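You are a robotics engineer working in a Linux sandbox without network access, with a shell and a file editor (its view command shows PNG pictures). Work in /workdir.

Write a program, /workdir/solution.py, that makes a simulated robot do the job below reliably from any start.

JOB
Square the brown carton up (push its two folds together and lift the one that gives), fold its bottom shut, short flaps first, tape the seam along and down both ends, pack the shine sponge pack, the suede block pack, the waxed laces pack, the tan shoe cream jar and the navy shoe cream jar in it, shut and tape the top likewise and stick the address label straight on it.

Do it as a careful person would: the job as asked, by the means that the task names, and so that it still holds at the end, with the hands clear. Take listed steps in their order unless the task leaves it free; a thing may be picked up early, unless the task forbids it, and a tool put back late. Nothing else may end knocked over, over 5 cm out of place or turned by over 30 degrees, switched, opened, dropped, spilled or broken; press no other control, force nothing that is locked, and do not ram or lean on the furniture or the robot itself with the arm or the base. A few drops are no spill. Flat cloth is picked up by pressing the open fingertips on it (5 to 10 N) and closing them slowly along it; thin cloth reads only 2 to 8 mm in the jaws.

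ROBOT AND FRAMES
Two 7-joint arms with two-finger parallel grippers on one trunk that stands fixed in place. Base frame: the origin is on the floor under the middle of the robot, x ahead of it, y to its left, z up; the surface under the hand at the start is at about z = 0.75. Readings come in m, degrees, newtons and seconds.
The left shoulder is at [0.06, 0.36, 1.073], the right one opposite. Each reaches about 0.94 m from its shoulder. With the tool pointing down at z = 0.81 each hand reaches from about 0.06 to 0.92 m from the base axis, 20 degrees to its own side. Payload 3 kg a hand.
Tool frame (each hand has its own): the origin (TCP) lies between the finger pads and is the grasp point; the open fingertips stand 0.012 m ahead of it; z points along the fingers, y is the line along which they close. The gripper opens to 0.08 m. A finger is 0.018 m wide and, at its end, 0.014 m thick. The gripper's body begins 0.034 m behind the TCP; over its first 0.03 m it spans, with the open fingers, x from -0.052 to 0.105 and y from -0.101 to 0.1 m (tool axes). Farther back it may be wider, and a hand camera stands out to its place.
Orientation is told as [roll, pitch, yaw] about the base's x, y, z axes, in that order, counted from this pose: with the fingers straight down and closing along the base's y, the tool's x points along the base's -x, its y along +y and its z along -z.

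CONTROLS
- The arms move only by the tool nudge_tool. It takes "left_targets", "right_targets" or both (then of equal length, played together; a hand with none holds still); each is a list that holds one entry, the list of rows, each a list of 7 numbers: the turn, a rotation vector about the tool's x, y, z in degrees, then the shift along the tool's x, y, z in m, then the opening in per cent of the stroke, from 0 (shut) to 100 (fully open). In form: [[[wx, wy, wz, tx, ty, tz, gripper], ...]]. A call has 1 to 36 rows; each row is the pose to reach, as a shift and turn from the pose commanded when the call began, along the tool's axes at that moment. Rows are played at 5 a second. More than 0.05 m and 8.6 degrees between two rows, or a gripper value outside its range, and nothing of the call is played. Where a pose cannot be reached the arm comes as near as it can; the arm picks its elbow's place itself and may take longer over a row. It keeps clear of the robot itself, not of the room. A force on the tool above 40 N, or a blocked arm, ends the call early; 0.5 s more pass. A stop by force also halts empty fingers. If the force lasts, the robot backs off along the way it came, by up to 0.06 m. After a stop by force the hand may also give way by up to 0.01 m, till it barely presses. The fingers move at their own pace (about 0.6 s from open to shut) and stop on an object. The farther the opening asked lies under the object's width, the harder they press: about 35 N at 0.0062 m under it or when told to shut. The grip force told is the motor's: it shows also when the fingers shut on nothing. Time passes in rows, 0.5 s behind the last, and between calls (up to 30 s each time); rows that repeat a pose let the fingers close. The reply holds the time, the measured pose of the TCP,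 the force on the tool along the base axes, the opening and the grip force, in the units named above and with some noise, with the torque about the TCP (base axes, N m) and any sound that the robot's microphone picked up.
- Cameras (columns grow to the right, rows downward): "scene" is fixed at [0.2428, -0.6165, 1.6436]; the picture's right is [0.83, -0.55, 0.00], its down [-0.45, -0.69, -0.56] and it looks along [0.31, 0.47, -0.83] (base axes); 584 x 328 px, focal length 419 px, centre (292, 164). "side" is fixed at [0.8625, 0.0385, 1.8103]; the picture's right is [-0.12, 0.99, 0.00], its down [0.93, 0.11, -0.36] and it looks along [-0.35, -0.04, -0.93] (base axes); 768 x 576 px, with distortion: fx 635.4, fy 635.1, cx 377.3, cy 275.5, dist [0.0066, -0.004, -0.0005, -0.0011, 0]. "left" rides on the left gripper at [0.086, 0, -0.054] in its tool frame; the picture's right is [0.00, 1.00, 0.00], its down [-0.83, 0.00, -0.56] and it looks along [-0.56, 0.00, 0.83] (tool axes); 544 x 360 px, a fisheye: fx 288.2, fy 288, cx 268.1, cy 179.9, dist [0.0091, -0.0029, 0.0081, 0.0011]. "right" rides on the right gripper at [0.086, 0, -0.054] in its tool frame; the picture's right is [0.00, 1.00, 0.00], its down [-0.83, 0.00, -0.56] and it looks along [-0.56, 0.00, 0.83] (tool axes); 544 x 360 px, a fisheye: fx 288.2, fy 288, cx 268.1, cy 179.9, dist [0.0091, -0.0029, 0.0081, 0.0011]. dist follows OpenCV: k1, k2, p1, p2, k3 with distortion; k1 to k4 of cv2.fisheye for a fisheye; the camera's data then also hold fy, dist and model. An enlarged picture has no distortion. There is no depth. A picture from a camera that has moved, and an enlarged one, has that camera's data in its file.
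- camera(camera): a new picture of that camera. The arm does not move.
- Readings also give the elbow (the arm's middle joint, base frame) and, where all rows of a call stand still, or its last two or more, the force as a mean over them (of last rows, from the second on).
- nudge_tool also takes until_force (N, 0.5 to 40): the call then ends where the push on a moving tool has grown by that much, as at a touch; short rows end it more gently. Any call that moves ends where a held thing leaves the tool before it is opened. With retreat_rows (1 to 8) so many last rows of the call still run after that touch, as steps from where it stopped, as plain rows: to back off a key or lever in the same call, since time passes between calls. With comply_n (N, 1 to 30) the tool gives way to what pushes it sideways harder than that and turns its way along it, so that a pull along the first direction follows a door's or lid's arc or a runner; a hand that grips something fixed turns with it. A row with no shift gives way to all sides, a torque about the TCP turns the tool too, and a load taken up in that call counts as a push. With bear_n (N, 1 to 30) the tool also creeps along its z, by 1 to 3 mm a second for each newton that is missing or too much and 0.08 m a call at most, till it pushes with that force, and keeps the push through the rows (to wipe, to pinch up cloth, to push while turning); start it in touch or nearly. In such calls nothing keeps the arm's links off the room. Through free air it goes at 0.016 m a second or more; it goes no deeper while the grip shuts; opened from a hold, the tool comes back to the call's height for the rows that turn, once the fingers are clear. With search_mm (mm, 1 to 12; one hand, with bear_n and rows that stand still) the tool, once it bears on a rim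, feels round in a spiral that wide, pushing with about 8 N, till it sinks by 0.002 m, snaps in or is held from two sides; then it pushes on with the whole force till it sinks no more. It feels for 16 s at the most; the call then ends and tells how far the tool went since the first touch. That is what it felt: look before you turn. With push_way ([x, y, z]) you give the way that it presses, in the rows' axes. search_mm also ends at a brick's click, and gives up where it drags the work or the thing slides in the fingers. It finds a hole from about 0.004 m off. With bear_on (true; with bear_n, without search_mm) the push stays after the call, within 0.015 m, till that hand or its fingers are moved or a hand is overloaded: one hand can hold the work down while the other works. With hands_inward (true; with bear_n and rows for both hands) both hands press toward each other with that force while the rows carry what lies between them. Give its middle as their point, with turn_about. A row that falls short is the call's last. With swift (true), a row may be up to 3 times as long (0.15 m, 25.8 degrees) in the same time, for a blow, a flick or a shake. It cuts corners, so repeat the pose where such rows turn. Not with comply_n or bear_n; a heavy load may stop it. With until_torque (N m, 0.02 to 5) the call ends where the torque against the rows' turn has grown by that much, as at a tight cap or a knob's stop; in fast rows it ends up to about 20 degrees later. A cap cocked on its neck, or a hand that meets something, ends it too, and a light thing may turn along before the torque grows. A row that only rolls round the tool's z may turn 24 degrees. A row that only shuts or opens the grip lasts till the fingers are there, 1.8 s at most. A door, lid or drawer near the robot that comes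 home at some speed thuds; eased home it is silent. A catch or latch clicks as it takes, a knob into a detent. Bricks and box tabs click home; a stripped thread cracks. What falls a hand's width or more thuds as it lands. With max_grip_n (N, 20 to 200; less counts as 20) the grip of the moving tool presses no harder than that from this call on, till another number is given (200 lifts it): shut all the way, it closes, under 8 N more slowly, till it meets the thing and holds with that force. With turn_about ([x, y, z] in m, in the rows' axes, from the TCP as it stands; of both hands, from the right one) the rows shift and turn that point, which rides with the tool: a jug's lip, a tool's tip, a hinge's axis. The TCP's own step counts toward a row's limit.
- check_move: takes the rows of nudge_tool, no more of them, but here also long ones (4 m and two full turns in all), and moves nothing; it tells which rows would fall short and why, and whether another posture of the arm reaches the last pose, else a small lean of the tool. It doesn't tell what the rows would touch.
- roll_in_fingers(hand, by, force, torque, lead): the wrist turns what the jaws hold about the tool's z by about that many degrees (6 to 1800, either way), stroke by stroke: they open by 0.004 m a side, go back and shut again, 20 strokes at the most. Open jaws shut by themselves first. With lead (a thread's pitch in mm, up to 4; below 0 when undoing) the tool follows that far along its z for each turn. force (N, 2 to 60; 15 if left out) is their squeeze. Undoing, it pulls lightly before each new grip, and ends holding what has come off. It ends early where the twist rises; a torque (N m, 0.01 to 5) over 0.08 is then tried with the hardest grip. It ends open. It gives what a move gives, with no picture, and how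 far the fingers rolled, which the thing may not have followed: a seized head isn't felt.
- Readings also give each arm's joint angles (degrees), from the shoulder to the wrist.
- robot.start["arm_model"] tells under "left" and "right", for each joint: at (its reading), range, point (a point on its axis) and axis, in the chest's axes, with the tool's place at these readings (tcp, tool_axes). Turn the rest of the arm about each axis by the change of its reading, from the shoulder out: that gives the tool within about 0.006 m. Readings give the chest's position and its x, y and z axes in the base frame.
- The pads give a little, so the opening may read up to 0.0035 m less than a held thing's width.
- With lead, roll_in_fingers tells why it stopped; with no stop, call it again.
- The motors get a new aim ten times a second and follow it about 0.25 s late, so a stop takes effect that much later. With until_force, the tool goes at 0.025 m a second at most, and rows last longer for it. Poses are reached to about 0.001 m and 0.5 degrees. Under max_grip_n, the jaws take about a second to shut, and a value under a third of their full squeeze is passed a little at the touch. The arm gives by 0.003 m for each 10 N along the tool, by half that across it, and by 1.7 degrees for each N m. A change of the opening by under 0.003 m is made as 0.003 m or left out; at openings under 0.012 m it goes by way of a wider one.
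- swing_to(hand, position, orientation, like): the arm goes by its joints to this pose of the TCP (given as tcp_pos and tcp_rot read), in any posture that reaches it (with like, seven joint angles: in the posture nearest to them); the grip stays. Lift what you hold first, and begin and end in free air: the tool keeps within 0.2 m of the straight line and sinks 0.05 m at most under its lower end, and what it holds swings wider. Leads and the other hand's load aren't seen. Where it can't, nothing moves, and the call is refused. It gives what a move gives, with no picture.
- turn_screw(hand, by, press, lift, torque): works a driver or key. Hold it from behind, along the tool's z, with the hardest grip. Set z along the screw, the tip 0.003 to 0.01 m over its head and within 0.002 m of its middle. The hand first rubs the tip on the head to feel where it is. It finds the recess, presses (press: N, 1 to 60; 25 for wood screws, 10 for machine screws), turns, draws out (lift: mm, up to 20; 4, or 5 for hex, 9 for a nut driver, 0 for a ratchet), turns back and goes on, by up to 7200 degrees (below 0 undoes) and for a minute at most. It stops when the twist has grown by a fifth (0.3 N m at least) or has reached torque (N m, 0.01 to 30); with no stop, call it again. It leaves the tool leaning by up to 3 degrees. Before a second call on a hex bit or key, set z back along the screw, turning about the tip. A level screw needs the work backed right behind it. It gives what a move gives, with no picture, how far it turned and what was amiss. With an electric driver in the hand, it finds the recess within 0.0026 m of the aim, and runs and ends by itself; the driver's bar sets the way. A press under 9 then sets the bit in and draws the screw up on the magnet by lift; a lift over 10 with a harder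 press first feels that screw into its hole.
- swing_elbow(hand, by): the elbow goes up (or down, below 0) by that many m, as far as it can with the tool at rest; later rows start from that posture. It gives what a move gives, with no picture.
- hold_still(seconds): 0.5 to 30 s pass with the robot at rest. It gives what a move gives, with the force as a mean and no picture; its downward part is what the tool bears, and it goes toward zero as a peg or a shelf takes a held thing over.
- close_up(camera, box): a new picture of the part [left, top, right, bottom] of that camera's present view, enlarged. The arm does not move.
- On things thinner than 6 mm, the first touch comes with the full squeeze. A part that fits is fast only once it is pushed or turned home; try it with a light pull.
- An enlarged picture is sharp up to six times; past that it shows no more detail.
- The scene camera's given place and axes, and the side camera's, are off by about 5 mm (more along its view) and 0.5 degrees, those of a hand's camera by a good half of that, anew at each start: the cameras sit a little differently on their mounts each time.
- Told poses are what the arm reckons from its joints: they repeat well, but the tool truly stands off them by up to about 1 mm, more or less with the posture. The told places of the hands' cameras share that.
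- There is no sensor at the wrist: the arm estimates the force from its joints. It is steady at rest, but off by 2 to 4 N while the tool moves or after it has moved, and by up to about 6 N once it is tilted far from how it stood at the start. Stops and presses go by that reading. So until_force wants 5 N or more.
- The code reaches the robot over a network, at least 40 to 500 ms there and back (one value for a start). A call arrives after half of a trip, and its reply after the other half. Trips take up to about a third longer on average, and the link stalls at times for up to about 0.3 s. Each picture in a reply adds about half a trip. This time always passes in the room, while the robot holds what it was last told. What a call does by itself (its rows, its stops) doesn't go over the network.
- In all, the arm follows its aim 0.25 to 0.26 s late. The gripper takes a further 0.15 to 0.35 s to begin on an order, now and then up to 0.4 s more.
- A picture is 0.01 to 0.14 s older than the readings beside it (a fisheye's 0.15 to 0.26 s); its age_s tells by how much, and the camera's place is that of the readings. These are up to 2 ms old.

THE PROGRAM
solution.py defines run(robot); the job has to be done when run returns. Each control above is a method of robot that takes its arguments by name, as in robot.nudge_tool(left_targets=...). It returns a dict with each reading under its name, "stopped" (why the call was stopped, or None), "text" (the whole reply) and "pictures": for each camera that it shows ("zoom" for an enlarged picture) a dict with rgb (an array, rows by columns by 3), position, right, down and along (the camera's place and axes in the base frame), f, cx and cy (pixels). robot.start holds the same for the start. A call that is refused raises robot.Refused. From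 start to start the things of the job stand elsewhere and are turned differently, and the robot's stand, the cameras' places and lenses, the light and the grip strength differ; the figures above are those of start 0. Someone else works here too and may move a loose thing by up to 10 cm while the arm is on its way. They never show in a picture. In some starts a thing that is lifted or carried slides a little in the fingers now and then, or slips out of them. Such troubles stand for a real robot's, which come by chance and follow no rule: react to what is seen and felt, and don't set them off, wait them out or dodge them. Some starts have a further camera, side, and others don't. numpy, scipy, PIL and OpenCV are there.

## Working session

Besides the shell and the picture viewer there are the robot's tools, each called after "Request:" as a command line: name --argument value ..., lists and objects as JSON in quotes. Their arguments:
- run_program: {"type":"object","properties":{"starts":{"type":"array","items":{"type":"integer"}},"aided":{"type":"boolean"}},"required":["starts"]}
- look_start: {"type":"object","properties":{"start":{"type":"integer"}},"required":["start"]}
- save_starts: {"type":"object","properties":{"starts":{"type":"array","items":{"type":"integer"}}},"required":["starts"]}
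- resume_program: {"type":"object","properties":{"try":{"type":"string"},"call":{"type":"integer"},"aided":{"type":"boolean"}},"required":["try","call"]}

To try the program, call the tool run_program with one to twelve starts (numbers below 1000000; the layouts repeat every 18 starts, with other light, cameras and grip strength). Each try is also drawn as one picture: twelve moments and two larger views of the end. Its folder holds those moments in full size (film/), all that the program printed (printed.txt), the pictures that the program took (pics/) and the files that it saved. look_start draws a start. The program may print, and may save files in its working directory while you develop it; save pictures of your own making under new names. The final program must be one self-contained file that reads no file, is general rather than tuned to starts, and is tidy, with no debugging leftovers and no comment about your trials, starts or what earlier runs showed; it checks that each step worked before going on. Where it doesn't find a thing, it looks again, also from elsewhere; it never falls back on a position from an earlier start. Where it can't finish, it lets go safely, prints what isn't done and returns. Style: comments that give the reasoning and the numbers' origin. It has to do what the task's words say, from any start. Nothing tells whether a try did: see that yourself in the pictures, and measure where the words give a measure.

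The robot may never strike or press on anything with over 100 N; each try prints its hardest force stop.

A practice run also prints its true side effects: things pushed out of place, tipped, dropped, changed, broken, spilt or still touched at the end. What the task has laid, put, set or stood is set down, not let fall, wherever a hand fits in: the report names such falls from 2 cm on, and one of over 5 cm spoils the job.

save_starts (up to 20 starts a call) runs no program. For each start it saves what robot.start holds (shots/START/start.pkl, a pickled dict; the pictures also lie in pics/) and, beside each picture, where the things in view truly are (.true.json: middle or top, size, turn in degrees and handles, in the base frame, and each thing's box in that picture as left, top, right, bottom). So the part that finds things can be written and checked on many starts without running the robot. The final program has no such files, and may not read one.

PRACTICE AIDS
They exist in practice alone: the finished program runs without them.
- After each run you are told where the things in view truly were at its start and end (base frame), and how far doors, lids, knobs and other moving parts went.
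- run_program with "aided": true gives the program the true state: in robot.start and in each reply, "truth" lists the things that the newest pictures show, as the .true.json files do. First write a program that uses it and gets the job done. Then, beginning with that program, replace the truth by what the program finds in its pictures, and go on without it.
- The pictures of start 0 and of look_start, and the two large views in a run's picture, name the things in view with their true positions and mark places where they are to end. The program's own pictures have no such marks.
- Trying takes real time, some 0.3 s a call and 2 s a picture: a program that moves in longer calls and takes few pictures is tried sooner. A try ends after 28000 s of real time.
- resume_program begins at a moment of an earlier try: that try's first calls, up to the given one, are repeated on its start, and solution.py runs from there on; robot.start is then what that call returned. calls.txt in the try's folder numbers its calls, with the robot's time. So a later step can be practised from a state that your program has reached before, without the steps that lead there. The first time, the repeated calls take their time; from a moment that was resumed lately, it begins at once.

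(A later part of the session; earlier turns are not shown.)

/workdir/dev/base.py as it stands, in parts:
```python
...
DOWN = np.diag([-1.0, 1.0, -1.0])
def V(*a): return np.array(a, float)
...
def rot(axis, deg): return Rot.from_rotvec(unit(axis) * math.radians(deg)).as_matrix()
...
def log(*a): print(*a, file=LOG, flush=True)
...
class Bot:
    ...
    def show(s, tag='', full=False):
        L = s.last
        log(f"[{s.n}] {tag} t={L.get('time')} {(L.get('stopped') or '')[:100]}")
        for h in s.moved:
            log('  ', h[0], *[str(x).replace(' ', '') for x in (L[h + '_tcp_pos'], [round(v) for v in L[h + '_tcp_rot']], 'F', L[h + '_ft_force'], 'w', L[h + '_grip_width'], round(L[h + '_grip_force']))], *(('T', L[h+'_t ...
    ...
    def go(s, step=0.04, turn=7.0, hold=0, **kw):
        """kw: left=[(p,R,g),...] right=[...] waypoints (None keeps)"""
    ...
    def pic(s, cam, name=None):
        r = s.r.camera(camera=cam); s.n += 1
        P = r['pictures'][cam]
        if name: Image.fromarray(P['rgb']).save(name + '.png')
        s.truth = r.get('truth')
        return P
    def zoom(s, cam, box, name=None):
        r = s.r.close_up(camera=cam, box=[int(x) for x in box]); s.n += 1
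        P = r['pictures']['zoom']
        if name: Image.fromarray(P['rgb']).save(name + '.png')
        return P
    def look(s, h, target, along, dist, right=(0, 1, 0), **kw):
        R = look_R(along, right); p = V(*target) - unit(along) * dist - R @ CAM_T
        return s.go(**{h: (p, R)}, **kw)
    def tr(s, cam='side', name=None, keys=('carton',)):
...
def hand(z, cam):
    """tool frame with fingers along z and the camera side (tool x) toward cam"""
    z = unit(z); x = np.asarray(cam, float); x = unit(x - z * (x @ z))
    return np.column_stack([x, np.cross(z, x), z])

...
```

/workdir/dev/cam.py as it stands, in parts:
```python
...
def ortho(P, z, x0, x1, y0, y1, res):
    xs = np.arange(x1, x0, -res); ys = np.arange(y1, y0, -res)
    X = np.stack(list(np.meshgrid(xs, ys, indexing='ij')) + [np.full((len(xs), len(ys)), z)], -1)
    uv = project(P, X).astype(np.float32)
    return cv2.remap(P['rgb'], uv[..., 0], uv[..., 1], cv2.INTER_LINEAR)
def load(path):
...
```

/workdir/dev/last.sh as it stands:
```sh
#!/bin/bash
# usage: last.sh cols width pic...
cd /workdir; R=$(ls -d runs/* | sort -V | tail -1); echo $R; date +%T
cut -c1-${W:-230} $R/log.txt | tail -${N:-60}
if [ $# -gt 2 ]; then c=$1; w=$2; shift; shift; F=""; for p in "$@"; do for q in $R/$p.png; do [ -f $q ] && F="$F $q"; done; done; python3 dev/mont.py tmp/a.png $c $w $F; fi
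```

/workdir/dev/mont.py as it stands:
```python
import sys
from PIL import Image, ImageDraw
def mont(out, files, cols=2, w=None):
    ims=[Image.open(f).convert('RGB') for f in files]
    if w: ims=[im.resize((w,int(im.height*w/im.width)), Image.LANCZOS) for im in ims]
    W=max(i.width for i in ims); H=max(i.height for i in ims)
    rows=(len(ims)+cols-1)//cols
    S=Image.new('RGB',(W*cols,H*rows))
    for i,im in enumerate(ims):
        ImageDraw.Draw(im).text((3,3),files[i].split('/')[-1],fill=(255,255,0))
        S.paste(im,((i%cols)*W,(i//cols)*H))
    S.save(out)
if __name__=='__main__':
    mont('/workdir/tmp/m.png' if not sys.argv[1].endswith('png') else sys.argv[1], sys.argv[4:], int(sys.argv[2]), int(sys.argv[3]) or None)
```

View /workdir/tmp/a.png

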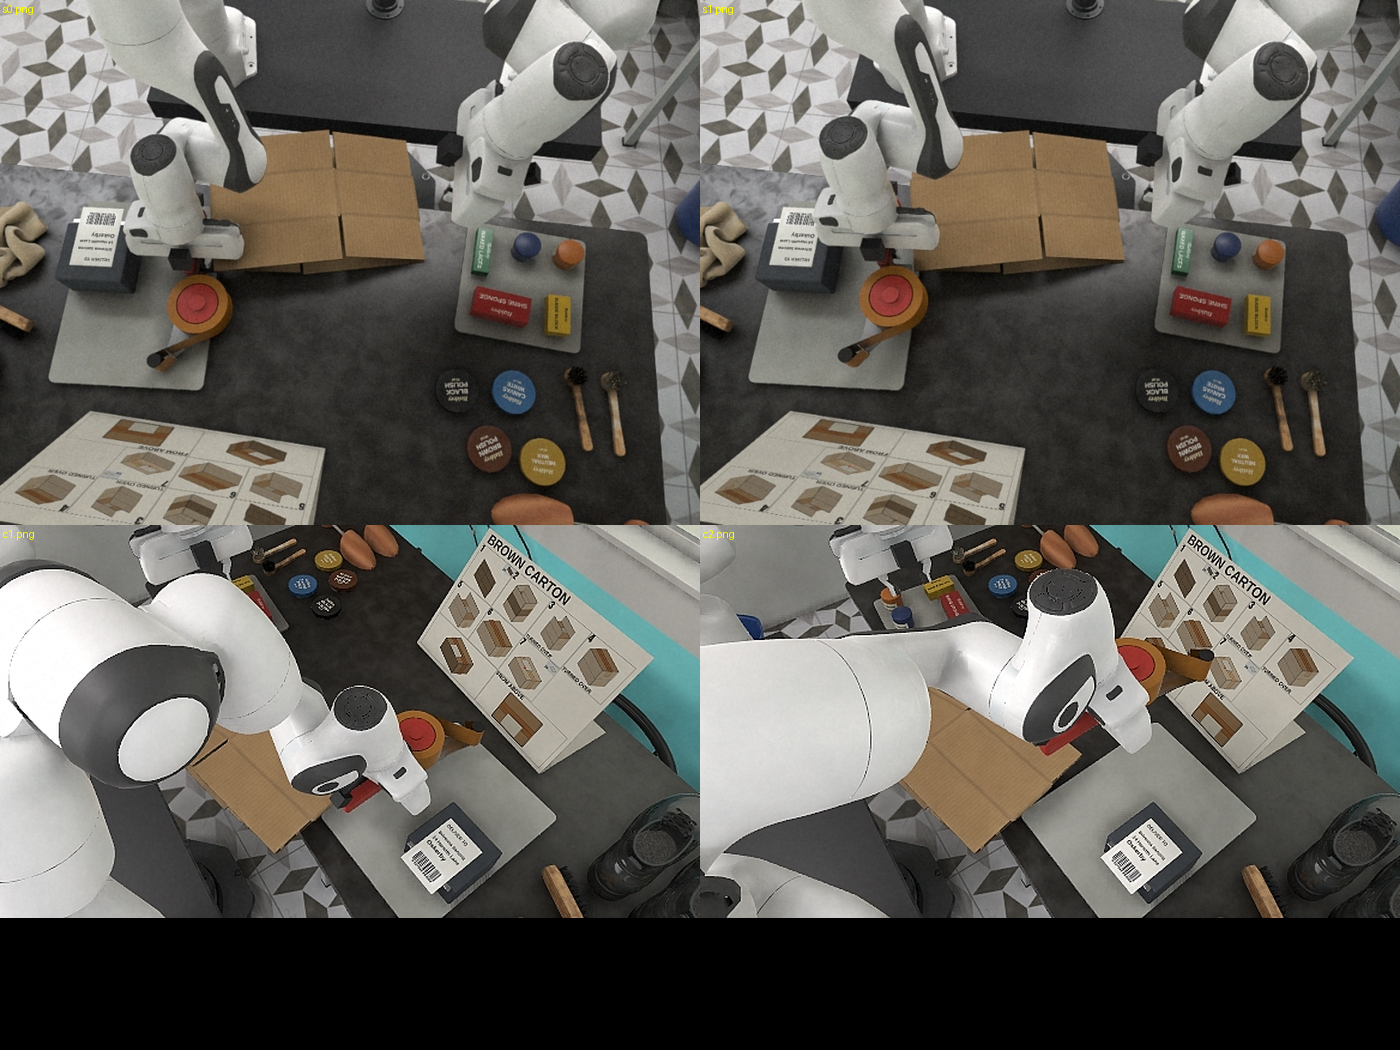

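```bash
cd /workdir; cat > dev/gun.py <<'E'
X = V(1,0,0); Y = V(0,1,0)
_t = math.radians(15)
GR = hand(X * math.sin(_t) - Z * math.cos(_t), -X)      # tool axes in the gun's frame
GP = V(-0.191, 0.031, 0.0)                                # TCP from the roller's middle, gun frame
def gunpose(roller, travel, lean):
    """lean>0: handle toward the travel direction"""
    ax = -Z * math.cos(math.radians(lean)) - travel * math.sin(math.radians(lean))
    up = np.cross(Z, travel)
    G = np.column_stack([ax, np.cross(up, ax), up])
    return (roller + G @ GP, G @ GR)
E
cat > dev/e11.py <<'E'
def main(robot, b):
    K = ('gun', 'tape')
    b.g['right'] = 0
    p, R = gunpose(V(0.62, -0.15, 0.90), Y, 0)
    R1 = R @ rot(Z, 180)
    b.go(right=[(V(0.62, -0.2, 1.1), R1)], left=(V(0.5, 0.4, 1.1), DOWN)); b.show('pitch', True)
    b.go(right=[(V(0.62, -0.2, 1.1), R1 @ rot(Z, -90)), (p, R)]); b.show('roll', True)
    b.tr('scene', 'c1', keys=K)
    b.go(right=gunpose(V(0.62, -0.15, 0.775), Y, 0), hold=3); b.show('low', True)
    b.look('left', (0.62, -0.1, 0.78), (-0.35, -0.8, -0.5), 0.36, right=(1, 0, 0)); b.show('look', True)
    b.pic('left', 'l1')
    b.go(right=gunpose(V(0.62, -0.15, 0.755), Y, 0), until_force=6); b.show('touch', True)
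    b.tr('side', 's1', keys=K)
    b.zoom('scene', [260, 150, 400, 250], 'z1')
    p0 = b.p['right'].copy()
    for i, d in enumerate((0.03, 0.08)):
        b.go(right=(p0 + Y * d,), step=0.005, hold=3); b.show('roll', True)
        b.tr('side', keys=K)
        b.zoom('scene', [260, 150, 400, 250], f'z{i+2}')
    b.pic('left', 'l2')
    log([t for t in b.truth if 'gun' in t['name'] or 'tape' in t['name']])
E
cat dev/base.py dev/gun.py dev/e11.py > solution.py; tail -2 runs/015_start0/calls.txt
```

```text
49 124.0 s nudge_tool
50 124.3 s camera
```

Request:
resume_program --try "runs/015_start0" --call 49 --aided true

```text
start 0: the program ran to its end; ended at 155 s after 16 calls; force stops 0; side effects: gun is still touched; picture: runs/016_start0/film.png
truly, at the start (base frame, m): brown carton middle [0.531, 0.048, 0.752], turned -90.0 degrees; shine sponge pack middle [0.551, 0.28, 0.777], turned -97.0 degrees; brown carton inside top [0.487, 0.048, 0.838], turned -90.0 degrees; suede block pack middle [0.553, 0.385, 0.772], turned -1.0 degrees; waxed laces pack middle [0.443, 0.245, 0.77], turned -4.0 degrees; tan shoe cream jar middle [0.434, 0.404, 0.779], turned -94.0 degrees; navy shoe cream jar middle [0.428, 0.324, 0.779], turned -94.0 degrees; address label middle [0.522, -0.466, 0.834], turned -86.0 degrees; order board middle [0.496, 0.324, 0.754], turned -94.0 degrees; brown carton back wall middle [0.532, -0.122, 0.762], turned to 178.0 degrees (shut 90.0, open 0.0); brown carton back top flap middle [0.626, -0.121, 0.762], turned to 0.0 degrees (shut 90.0, open 0.0); brown carton back bottom flap middle [0.438, -0.122, 0.762], turned to 0.0 degrees (shut 90.0, open 0.0); red tape gun middle [0.585, -0.304, 0.788], turned 4.0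 degrees; brown carton front top flap middle [0.625, 0.049, 0.752], turned to 0.0 degrees (shut 90.0, open 0.0); brown carton left bottom flap middle [0.441, 0.083, 0.759], turned to 0.0 degrees (shut 90.0, open 0.0); brown carton left wall middle [0.531, 0.083, 0.759], turned to 2.0 degrees (shut 90.0, open 0.0)
truly, at the end (base frame, m): brown carton middle [0.364, -0.007, 0.752], turned -77.0 degrees; shine sponge pack middle [0.551, 0.28, 0.777], turned -97.0 degrees; brown carton inside top [0.321, -0.017, 0.838], turned -77.0 degrees; suede block pack middle [0.553, 0.385, 0.772], turned -1.0 degrees; waxed laces pack middle [0.443, 0.245, 0.77], turned -4.0 degrees; tan shoe cream jar middle [0.434, 0.404, 0.779], turned -94.0 degrees; navy shoe cream jar middle [0.428, 0.324, 0.779], turned -94.0 degrees; address label middle [0.522, -0.466, 0.834], turned -86.0 degrees; red tape gun middle [0.621, -0.118, 0.903], turned 57.0 degrees; brown carton back top flap middle [0.49, -0.141, 0.817], turned to 0.7 degrees (shut 90.0, open 0.0); black polish lid middle [0.71, 0.21, 0.764], turned -80.0 degrees; black polish tin middle [0.71, 0.21, 0.758], turned -80.0 degrees; brown carton right top flap middle [0.495, -0.182, 0.783], turned to 0.1 degrees (shut 90.0, open 0.0); brown carton back wall middle [0.399, -0.162, 0.817], turned to 158.7 degrees (shut 90.0, open 0.0); brown polish lid middle [0.8, 0.27, 0.764], turned -60.0 degrees; brown polish tin middle [0.8, 0.27, 0.758], turned -60.0 degrees
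truly, parts that move: brown carton back wall turns from 90 (shut) to 0 (open) degrees: 178 at the start, 124.8 to 178 on the way, 158.7 at the end; brown carton back top flap turns from 90 (shut) to 0 (open) degrees: 0 at the start, 0 to 0.7 on the way, 0.7 at the end; brown carton back bottom flap turns from 90 (shut) to 0 (open) degrees: 0 at the start, 0 to 0 on the way, 0 at the end; brown carton front top flap turns from 90 (shut) to 0 (open) degrees: 0 at the start, 0 to 0 on the way, 0 at the end; brown carton left bottom flap turns from 90 (shut) to 0 (open) degrees: 0 at the start, 0 to 0 on the way, 0 at the end; brown carton left wall turns from 90 (shut) to 0 (open) degrees: 2 at the start, 2 to 55.2 on the way, 21.3 at the end; brown carton right wall turns from 90 (shut) to 0 (open) degrees: 55.2 at the start, 21.3 to 55.2 on the way, 21.3 at the end; brown carton left top flap turns from 90 (shut) to 0 (open) degrees: 0 at the start, 0 to 0.1 on the way, 0.1 at the end
```

```bash
cd /workdir; W=400 dev/last.sh 3 520 c1 s1 l1 z1 z2 z3 l2 abort_side abort_scene
```

```text
runs/016_start0
07:32:55
[1] pitch t=128.5 
   l [0.4999,0.3996,1.0992] [0,0,0] F [0.8,2.5,1.1] w 0.048 0 T [-0.09, 0.04, 0.0] q [-135, 28, 135, 134, -21, 68, 12]
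   r [0.6203,-0.1991,1.0991] [0,-75,0] F [1.4,1.0,-0.1] w 0.0218 35 T [-0.11, 0.95, 0.1] q [97, -36, -75, 140, -140, 49, 119]
[2] roll t=134.6 
   r [0.6203,-0.1805,1.091] [-2,75,178] F [0.9,-1.0,-2.7] w 0.0218 35 T [0.22, 0.32, 0.37] q [69, -9, -49, 136, -138, 34, -37]
[3] truth: red tape gun@[0.621, -0.198, 1.039] yaw-4.0 tilt90; tape gun board@[0.592, -0.389, 0.754] yaw-86.0 tilt0
[4] low t=137.4 
   r [0.6203,-0.1806,0.9654] [0,75,180] F [2.7,-0.3,-2.3] w 0.0218 35 T [0.12, 0.45, 0.22] q [71, 14, -48, 136, -149, 40, -8]
[5] look t=142.3 
   l [0.7122,0.092,0.9469] [-12,-25,-102] F [0.3,-0.3,0.8] w 0.048 0 T [0.11, -0.17, 0.0] q [-136, -51, 136, 72, 56, 88, -110]
[7] touch t=144.6 stopped in row 1 (right hand): the force on the tool changed by as much as was asked; the commanded 
   r [0.6203,-0.1801,0.9547] [0,75,179] F [2.0,-0.9,-0.4] w 0.0218 35 T [0.3, 0.57, 0.25] q [70, 15, -47, 136, -150, 41, -6]
[8] truth: red tape gun@[0.621, -0.198, 0.903] yaw35.0 tilt90
[10] roll t=148.6 
   r [0.6201,-0.1501,0.9547] [0,75,179] F [0.8,-1.9,-0.5] w 0.0218 36 T [0.16, 0.5, 0.37] q [71, 17, -45, 134, -145, 40, -9]
[11] truth: red tape gun@[0.621, -0.168, 0.903] yaw37.0 tilt90
[13] roll t=153.4 
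   r [0.6199,-0.1003,0.9546] [0,75,179] F [0.9,0.4,2.9] w 0.0218 35 T [0.28, 0.59, 0.23] q [72, 20, -42, 130, -136, 39, -13]
[14] truth: red tape gun@[0.621, -0.118, 0.903] yaw56.0 tilt90
[{'name': 'red tape gun', 'centre': [0.621, -0.118, 0.903], 'size': [0.307, 0.125, 0.058], 'yaw': 57.0, 'tilt': 90, 'foot_top_z': [0.75, 1.057], 'handles': [[0.621, -0.101, 0.997]]}]
```

View /workdir/tmp/a.png

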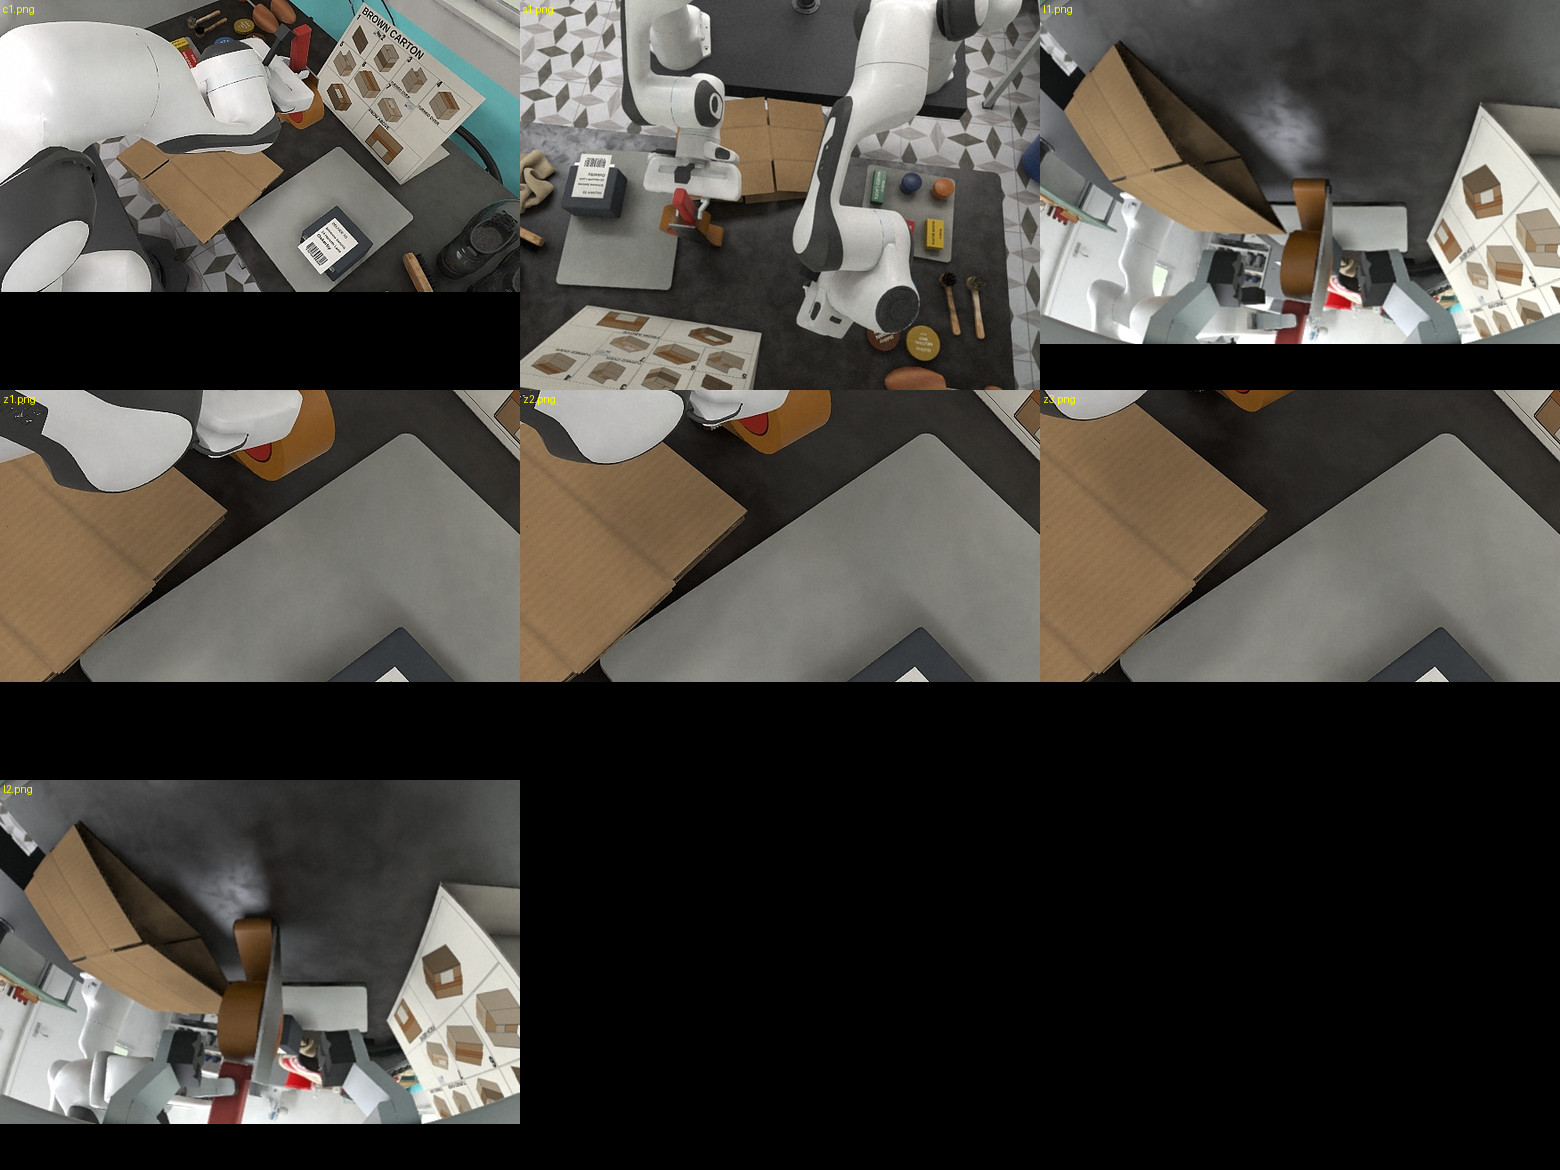

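```bash
cd /workdir; cat >> dev/base.py <<'E'
def project(P, X):
    X = np.asarray(X, float); d = X - P['position']
    a, b, c = d @ P['right'], d @ P['down'], d @ P['along']
    if P.get('model') == 'fisheye':
        r = np.hypot(a, b) + 1e-12; s = np.arctan2(r, c) / r; x, y = a * s, b * s
    else: x, y = a / c, b / c
    return np.stack([P['cx'] + P['f'] * x, P['cy'] + P['f'] * y], -1)
def zoom_at(b, cam, X, size, name):
    """fixed cameras only"""
    P = b.r.start['pictures'].get(cam) or FIXED[cam]
    u, v = project(P, X); r = size * P['f'] / np.linalg.norm(V(*X) - P['position']) / 2
    H, W = P['shape'] if 'shape' in P else P['rgb'].shape[:2]
    return b.zoom(cam, [max(0, u - r), max(0, v - r * 0.75), min(W, u + r), min(H, v + r * 0.75)], name)
FIXED = {'side': dict(position=V(0.8625, 0.0385, 1.8103), right=V(-0.12, 0.99, 0), down=V(0.93, 0.11, -0.36), along=V(-0.35, -0.04, -0.93), f=635, cx=377, cy=275, shape=(576, 768)),
         'scene': dict(position=V(0.2428, -0.6165, 1.6436), right=V(0.83, -0.55, 0), down=V(-0.45, -0.69, -0.56), along=V(0.31, 0.47, -0.83), f=419, cx=292, cy=164, shape=(328, 584))}
E
sed -i "s/P = b.r.start\['pictures'\].get(cam) or FIXED\[cam\]/P = (b.r.start.get('pictures') or {}).get(cam) or FIXED[cam]/" dev/base.py
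cat > dev/e12.py <<'E'
def main(robot, b):
    K = ('gun', 'tape')
    b.g['right'] = 0
    zoom_at(b, 'side', (0.62, -0.1, 0.75), 0.25, 'z0')
    b.go(right=(b.p['right'] - Z * 0.003,), step=0.001, hold=3); b.show('press', True)
    p0 = b.p['right'].copy()
    for i, d in enumerate((0.03, 0.08)):
        b.go(right=(p0 + Y * d,), step=0.005, hold=3); b.show('roll', True)
        zoom_at(b, 'side', (0.62, -0.1, 0.75), 0.25, f'z{i+1}')
    b.go(right=(b.p['right'] + Z * 0.04,), step=0.005, hold=3); b.show('up', True)
    zoom_at(b, 'side', (0.62, -0.1, 0.75), 0.25, 'z3')
E
cat dev/base.py dev/gun.py dev/e12.py > solution.py; tail -4 runs/016_start0/calls.txt
```

```text
62 153.4 s nudge_tool
63 153.8 s camera
64 154.3 s close_up
65 155.0 s camera
```

Request:
resume_program --try "runs/016_start0" --call 62 --aided true

```text
start 0: the program ran to its end; ended at 168 s after 8 calls; force stops 0; side effects: gun is still touched; picture: runs/017_start0/film.png
truly, at the start (base frame, m): brown carton middle [0.531, 0.048, 0.752], turned -90.0 degrees; shine sponge pack middle [0.551, 0.28, 0.777], turned -97.0 degrees; brown carton inside top [0.487, 0.048, 0.838], turned -90.0 degrees; suede block pack middle [0.553, 0.385, 0.772], turned -1.0 degrees; waxed laces pack middle [0.443, 0.245, 0.77], turned -4.0 degrees; tan shoe cream jar middle [0.434, 0.404, 0.779], turned -94.0 degrees; navy shoe cream jar middle [0.428, 0.324, 0.779], turned -94.0 degrees; address label middle [0.522, -0.466, 0.834], turned -86.0 degrees; order board middle [0.496, 0.324, 0.754], turned -94.0 degrees; brown carton back wall middle [0.532, -0.122, 0.762], turned to 178.0 degrees (shut 90.0, open 0.0); brown carton back top flap middle [0.626, -0.121, 0.762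], turned to 0.0 degrees (shut 90.0, open 0.0); brown carton back bottom flap middle [0.438, -0.122, 0.762], turned to 0.0 degrees (shut 90.0, open 0.0); red tape gun middle [0.585, -0.304, 0.788], turned 4.0 degrees; brown carton front top flap middle [0.625, 0.049, 0.752], turned to 0.0 degrees (shut 90.0, open 0.0); brown carton left bottom flap middle [0.441, 0.083, 0.759], turned to 0.0 degrees (shut 90.0, open 0.0); brown carton left wall middle [0.531, 0.083, 0.759], turned to 2.0 degrees (shut 90.0, open 0.0)
truly, at the end (base frame, m): brown carton middle [0.364, -0.007, 0.752], turned -77.0 degrees; shine sponge pack middle [0.551, 0.28, 0.777], turned -97.0 degrees; brown carton inside top [0.321, -0.017, 0.838], turned -77.0 degrees; suede block pack middle [0.553, 0.385, 0.772], turned -1.0 degrees; waxed laces pack middle [0.443, 0.245, 0.77], turned -4.0 degrees; tan shoe cream jar middle [0.434, 0.404, 0.779], turned -94.0 degrees; navy shoe cream jar middle [0.428, 0.324, 0.779], turned -94.0 degrees; address label middle [0.522, -0.466, 0.834], turned -86.0 degrees; red tape gun middle [0.621, -0.038, 0.94], turned 19.0 degrees; black polish lid middle [0.71, 0.21, 0.764], turned -80.0 degrees; black polish tin middle [0.71, 0.21, 0.758], turned -80.0 degrees; brown carton back top flap middle [0.49, -0.141, 0.817], turned to 0.7 degrees (shut 90.0, open 0.0); brown polish lid middle [0.8, 0.27, 0.764], turned -60.0 degrees; brown polish tin middle [0.8, 0.27, 0.758], turned -60.0 degrees; brown carton left top flap middle [0.443, 0.053, 0.786], turned to 0.1 degrees (shut 90.0, open 0.0); canvas white lid middle [0.7, 0.31, 0.764], turned -105.0 degrees
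truly, parts that move: brown carton back wall turns from 90 (shut) to 0 (open) degrees: 178 at the start, 158.7 to 178 on the way, 158.7 at the end; brown carton back top flap turns from 90 (shut) to 0 (open) degrees: 0 at the start, 0 to 0.7 on the way, 0.7 at the end; brown carton back bottom flap turns from 90 (shut) to 0 (open) degrees: 0 at the start, 0 to 0 on the way, 0 at the end; brown carton front top flap turns from 90 (shut) to 0 (open) degrees: 0 at the start, 0 to 0 on the way, 0 at the end; brown carton left bottom flap turns from 90 (shut) to 0 (open) degrees: 0 at the start, 0 to 0 on the way, 0 at the end; brown carton left wall turns from 90 (shut) to 0 (open) degrees: 2 at the start, 2 to 21.3 on the way, 21.3 at the end; brown carton left top flap turns from 90 (shut) to 0 (open) degrees: 0.1 at the start, 0.1 to 0.1 on the way, 0.1 at the end; brown carton right top flap turns from 90 (shut) to 0 (open) degrees: 0.1 at the start, 0.1 to 0.1 on the way, 0.1 at the end
```

```bash
cd /workdir; W=400 dev/last.sh 2 520 z0 z1 z2 z3 abort_side abort_scene
```

```text
runs/017_start0
07:35:12
[2] press t=156.3 
   r [0.6204,-0.101,0.9546] [-2,75,178] F [0.3,-0.7,11.1] w 0.0218 35 T [0.36, 0.76, 0.27] q [72, 20, -42, 130, -137, 39, -13]
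[3] roll t=159.0 
   r [0.6203,-0.0707,0.9545] [-2,75,178] F [2.7,-3.7,9.5] w 0.0218 35 T [0.24, 0.78, 0.59] q [74, 22, -42, 127, -132, 38, -15]
[5] roll t=163.3 
   r [0.62,-0.0208,0.9544] [-2,75,178] F [2.2,-1.3,9.1] w 0.0218 35 T [0.41, 0.59, 0.26] q [75, 26, -39, 121, -124, 38, -20]
[7] up t=167.3 
   r [0.6196,-0.0204,0.9913] [0,75,180] F [2.0,2.6,-2.1] w 0.0218 35 T [0.02, 0.52, -0.09] q [76, 21, -40, 122, -122, 37, -26]
```

View /workdir/tmp/a.png

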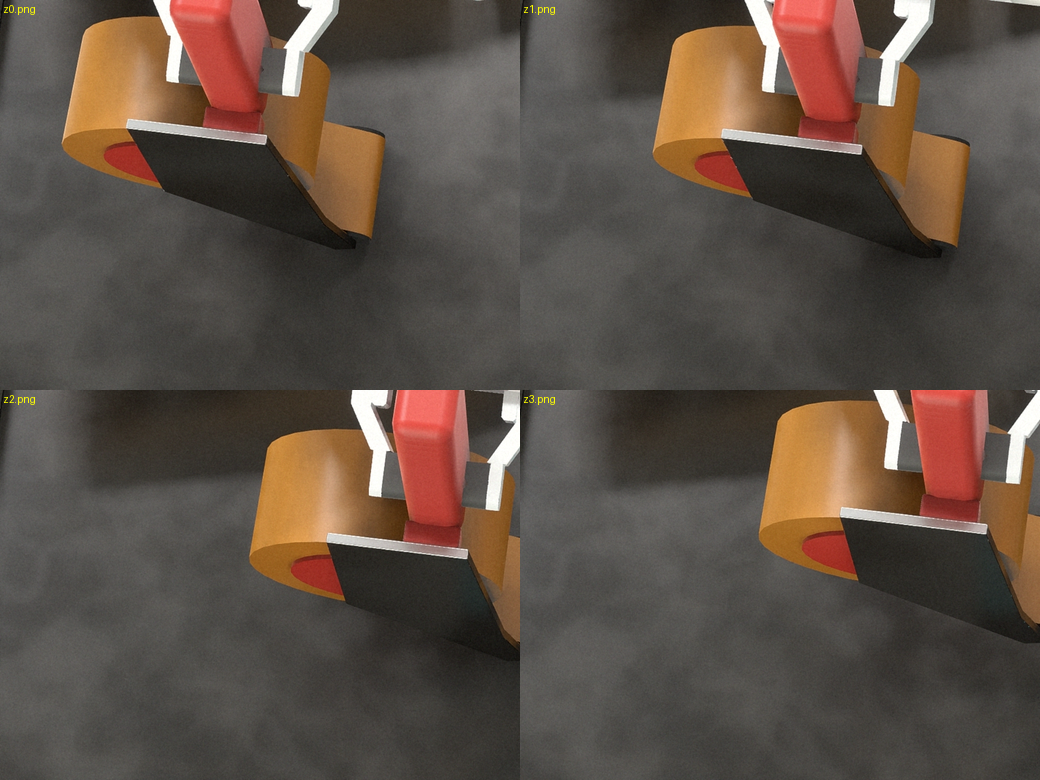

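```bash
cd /workdir; cat > tmp/t2.py <<'E'
import json, glob, numpy as np
def T(n):
    out={}
    for f in glob.glob(f'/workdir/shots/{n}/pics/*.true.json'):
        t=json.load(open(f)); t=t if isinstance(t,list) else t.get('things',t)
        for x in t: out[x['name']]=x
    return out
if __name__=='__main__':
  for n in range(18):
    t=T(n); s=f'{n:2d}'
    for k,o in (('brown carton',90),('red tape gun',0),('address label',90),('order board',90),('tape gun board',90)):
        s+=' | '+(f"{k[:7]} {t[k]['centre'][0]:.3f} {t[k]['centre'][1]:6.3f} {t[k]['yaw']+o:3.0f}" if k in t else ' '*24)
    print(s)
E
python3 tmp/t2.py; cat > tmp/t3.py <<'E'
import sys; sys.path.insert(0,'dev')
from cam import *
from PIL import Image, ImageDraw
ims=[]
for n in range(18):
    P=load(f'shots/{n}/pics/000_side')
    im=Image.fromarray(ortho(P,0.755,0.25,1.1,-0.7,0.6,0.0034)); ImageDraw.Draw(im).text((2,2),str(n),fill=(255,255,0)); ims.append(im)
w,h=ims[0].size; M=Image.new('RGB',(w*4,h*5))
for i,im in enumerate(ims): M.paste(im,(w*(i%4),h*(i//4)))
M.save('tmp/a.png')
E
python3 tmp/t3.py
```

```text
 0 | brown c 0.531  0.048   0 | red tap 0.585 -0.304   4 | address 0.522 -0.466   4 | order b 0.496  0.324  -4 |                         
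 1 | brown c 0.641 -0.054   2 | red tap 0.672 -0.427   0 | address 0.597 -0.584   0 | order b 0.592  0.249  -1 |                         
 2 | brown c 0.626  0.102   0 | red tap 0.737 -0.250  -1 | address 0.660 -0.406  -1 | order b 0.648  0.371   1 |                         
 3 | brown c 0.628  0.055   0 | red tap 0.663 -0.320   0 | address 0.590 -0.477   0 |                          |                         
 4 | brown c 0.486  0.070  23 |                          | address 0.505 -0.476   6 | order b 0.508  0.370   0 |                         
 5 | brown c 0.538  0.111  -1 | red tap 0.576 -0.240   2 | address 0.506 -0.399   2 | order b 0.499  0.369  -3 |                         
 6 | brown c 0.564  0.044   0 | red tap 0.686 -0.305  -1 | address 0.610 -0.461  -1 | order b 0.602  0.352   2 |                         
 7 | brown c 0.680  0.003  -1 | red tap 0.726 -0.372   2 | address 0.657 -0.531   2 | order b 0.592  0.271   4 |                         
 8 | brown c 0.684  0.010  -4 |                          | address 0.579 -0.512  -1 | order b 0.598  0.290  -7 |                         
 9 | brown c 0.632  0.055   2 | red tap 0.689 -0.300  -2 | address 0.611 -0.455  -2 | order b 0.605  0.315  -3 |                         
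10 | brown c 0.578  0.055   0 | red tap 0.613 -0.320   0 | address 0.540 -0.477   0 | order b 0.555  0.320   0 |                         
11 | brown c 0.683  0.116   6 | red tap 0.748 -0.251  -1 | address 0.671 -0.406  -1 | order b 0.639  0.381   1 |                         
12 |                          | red tap 0.759 -0.352  -2 | address 0.681 -0.508  -2 | order b 0.705  0.277   0 | tape gu 0.758 -0.438  -2
13 | brown c 0.659  0.020  -7 |                          | address 0.637 -0.517   5 | order b 0.604  0.281  -1 |                         
14 | brown c 0.738  0.008  -6 | red tap 0.758 -0.350  -1 | address 0.683 -0.507  -1 | order b 0.698  0.265  -1 |                         
15 | brown c 0.668  0.012 -12 | red tap 0.663 -0.352  -2 | address 0.585 -0.507  -2 | order b 0.606  0.284   0 | tape gu 0.662 -0.438  -2
16 | brown c 0.678 -0.051  -3 |                          | address 0.725 -0.565  -2 | order b 0.702  0.221   4 |                         
17 |                          |                          | address 0.601 -0.520   1 |                          |                         
```

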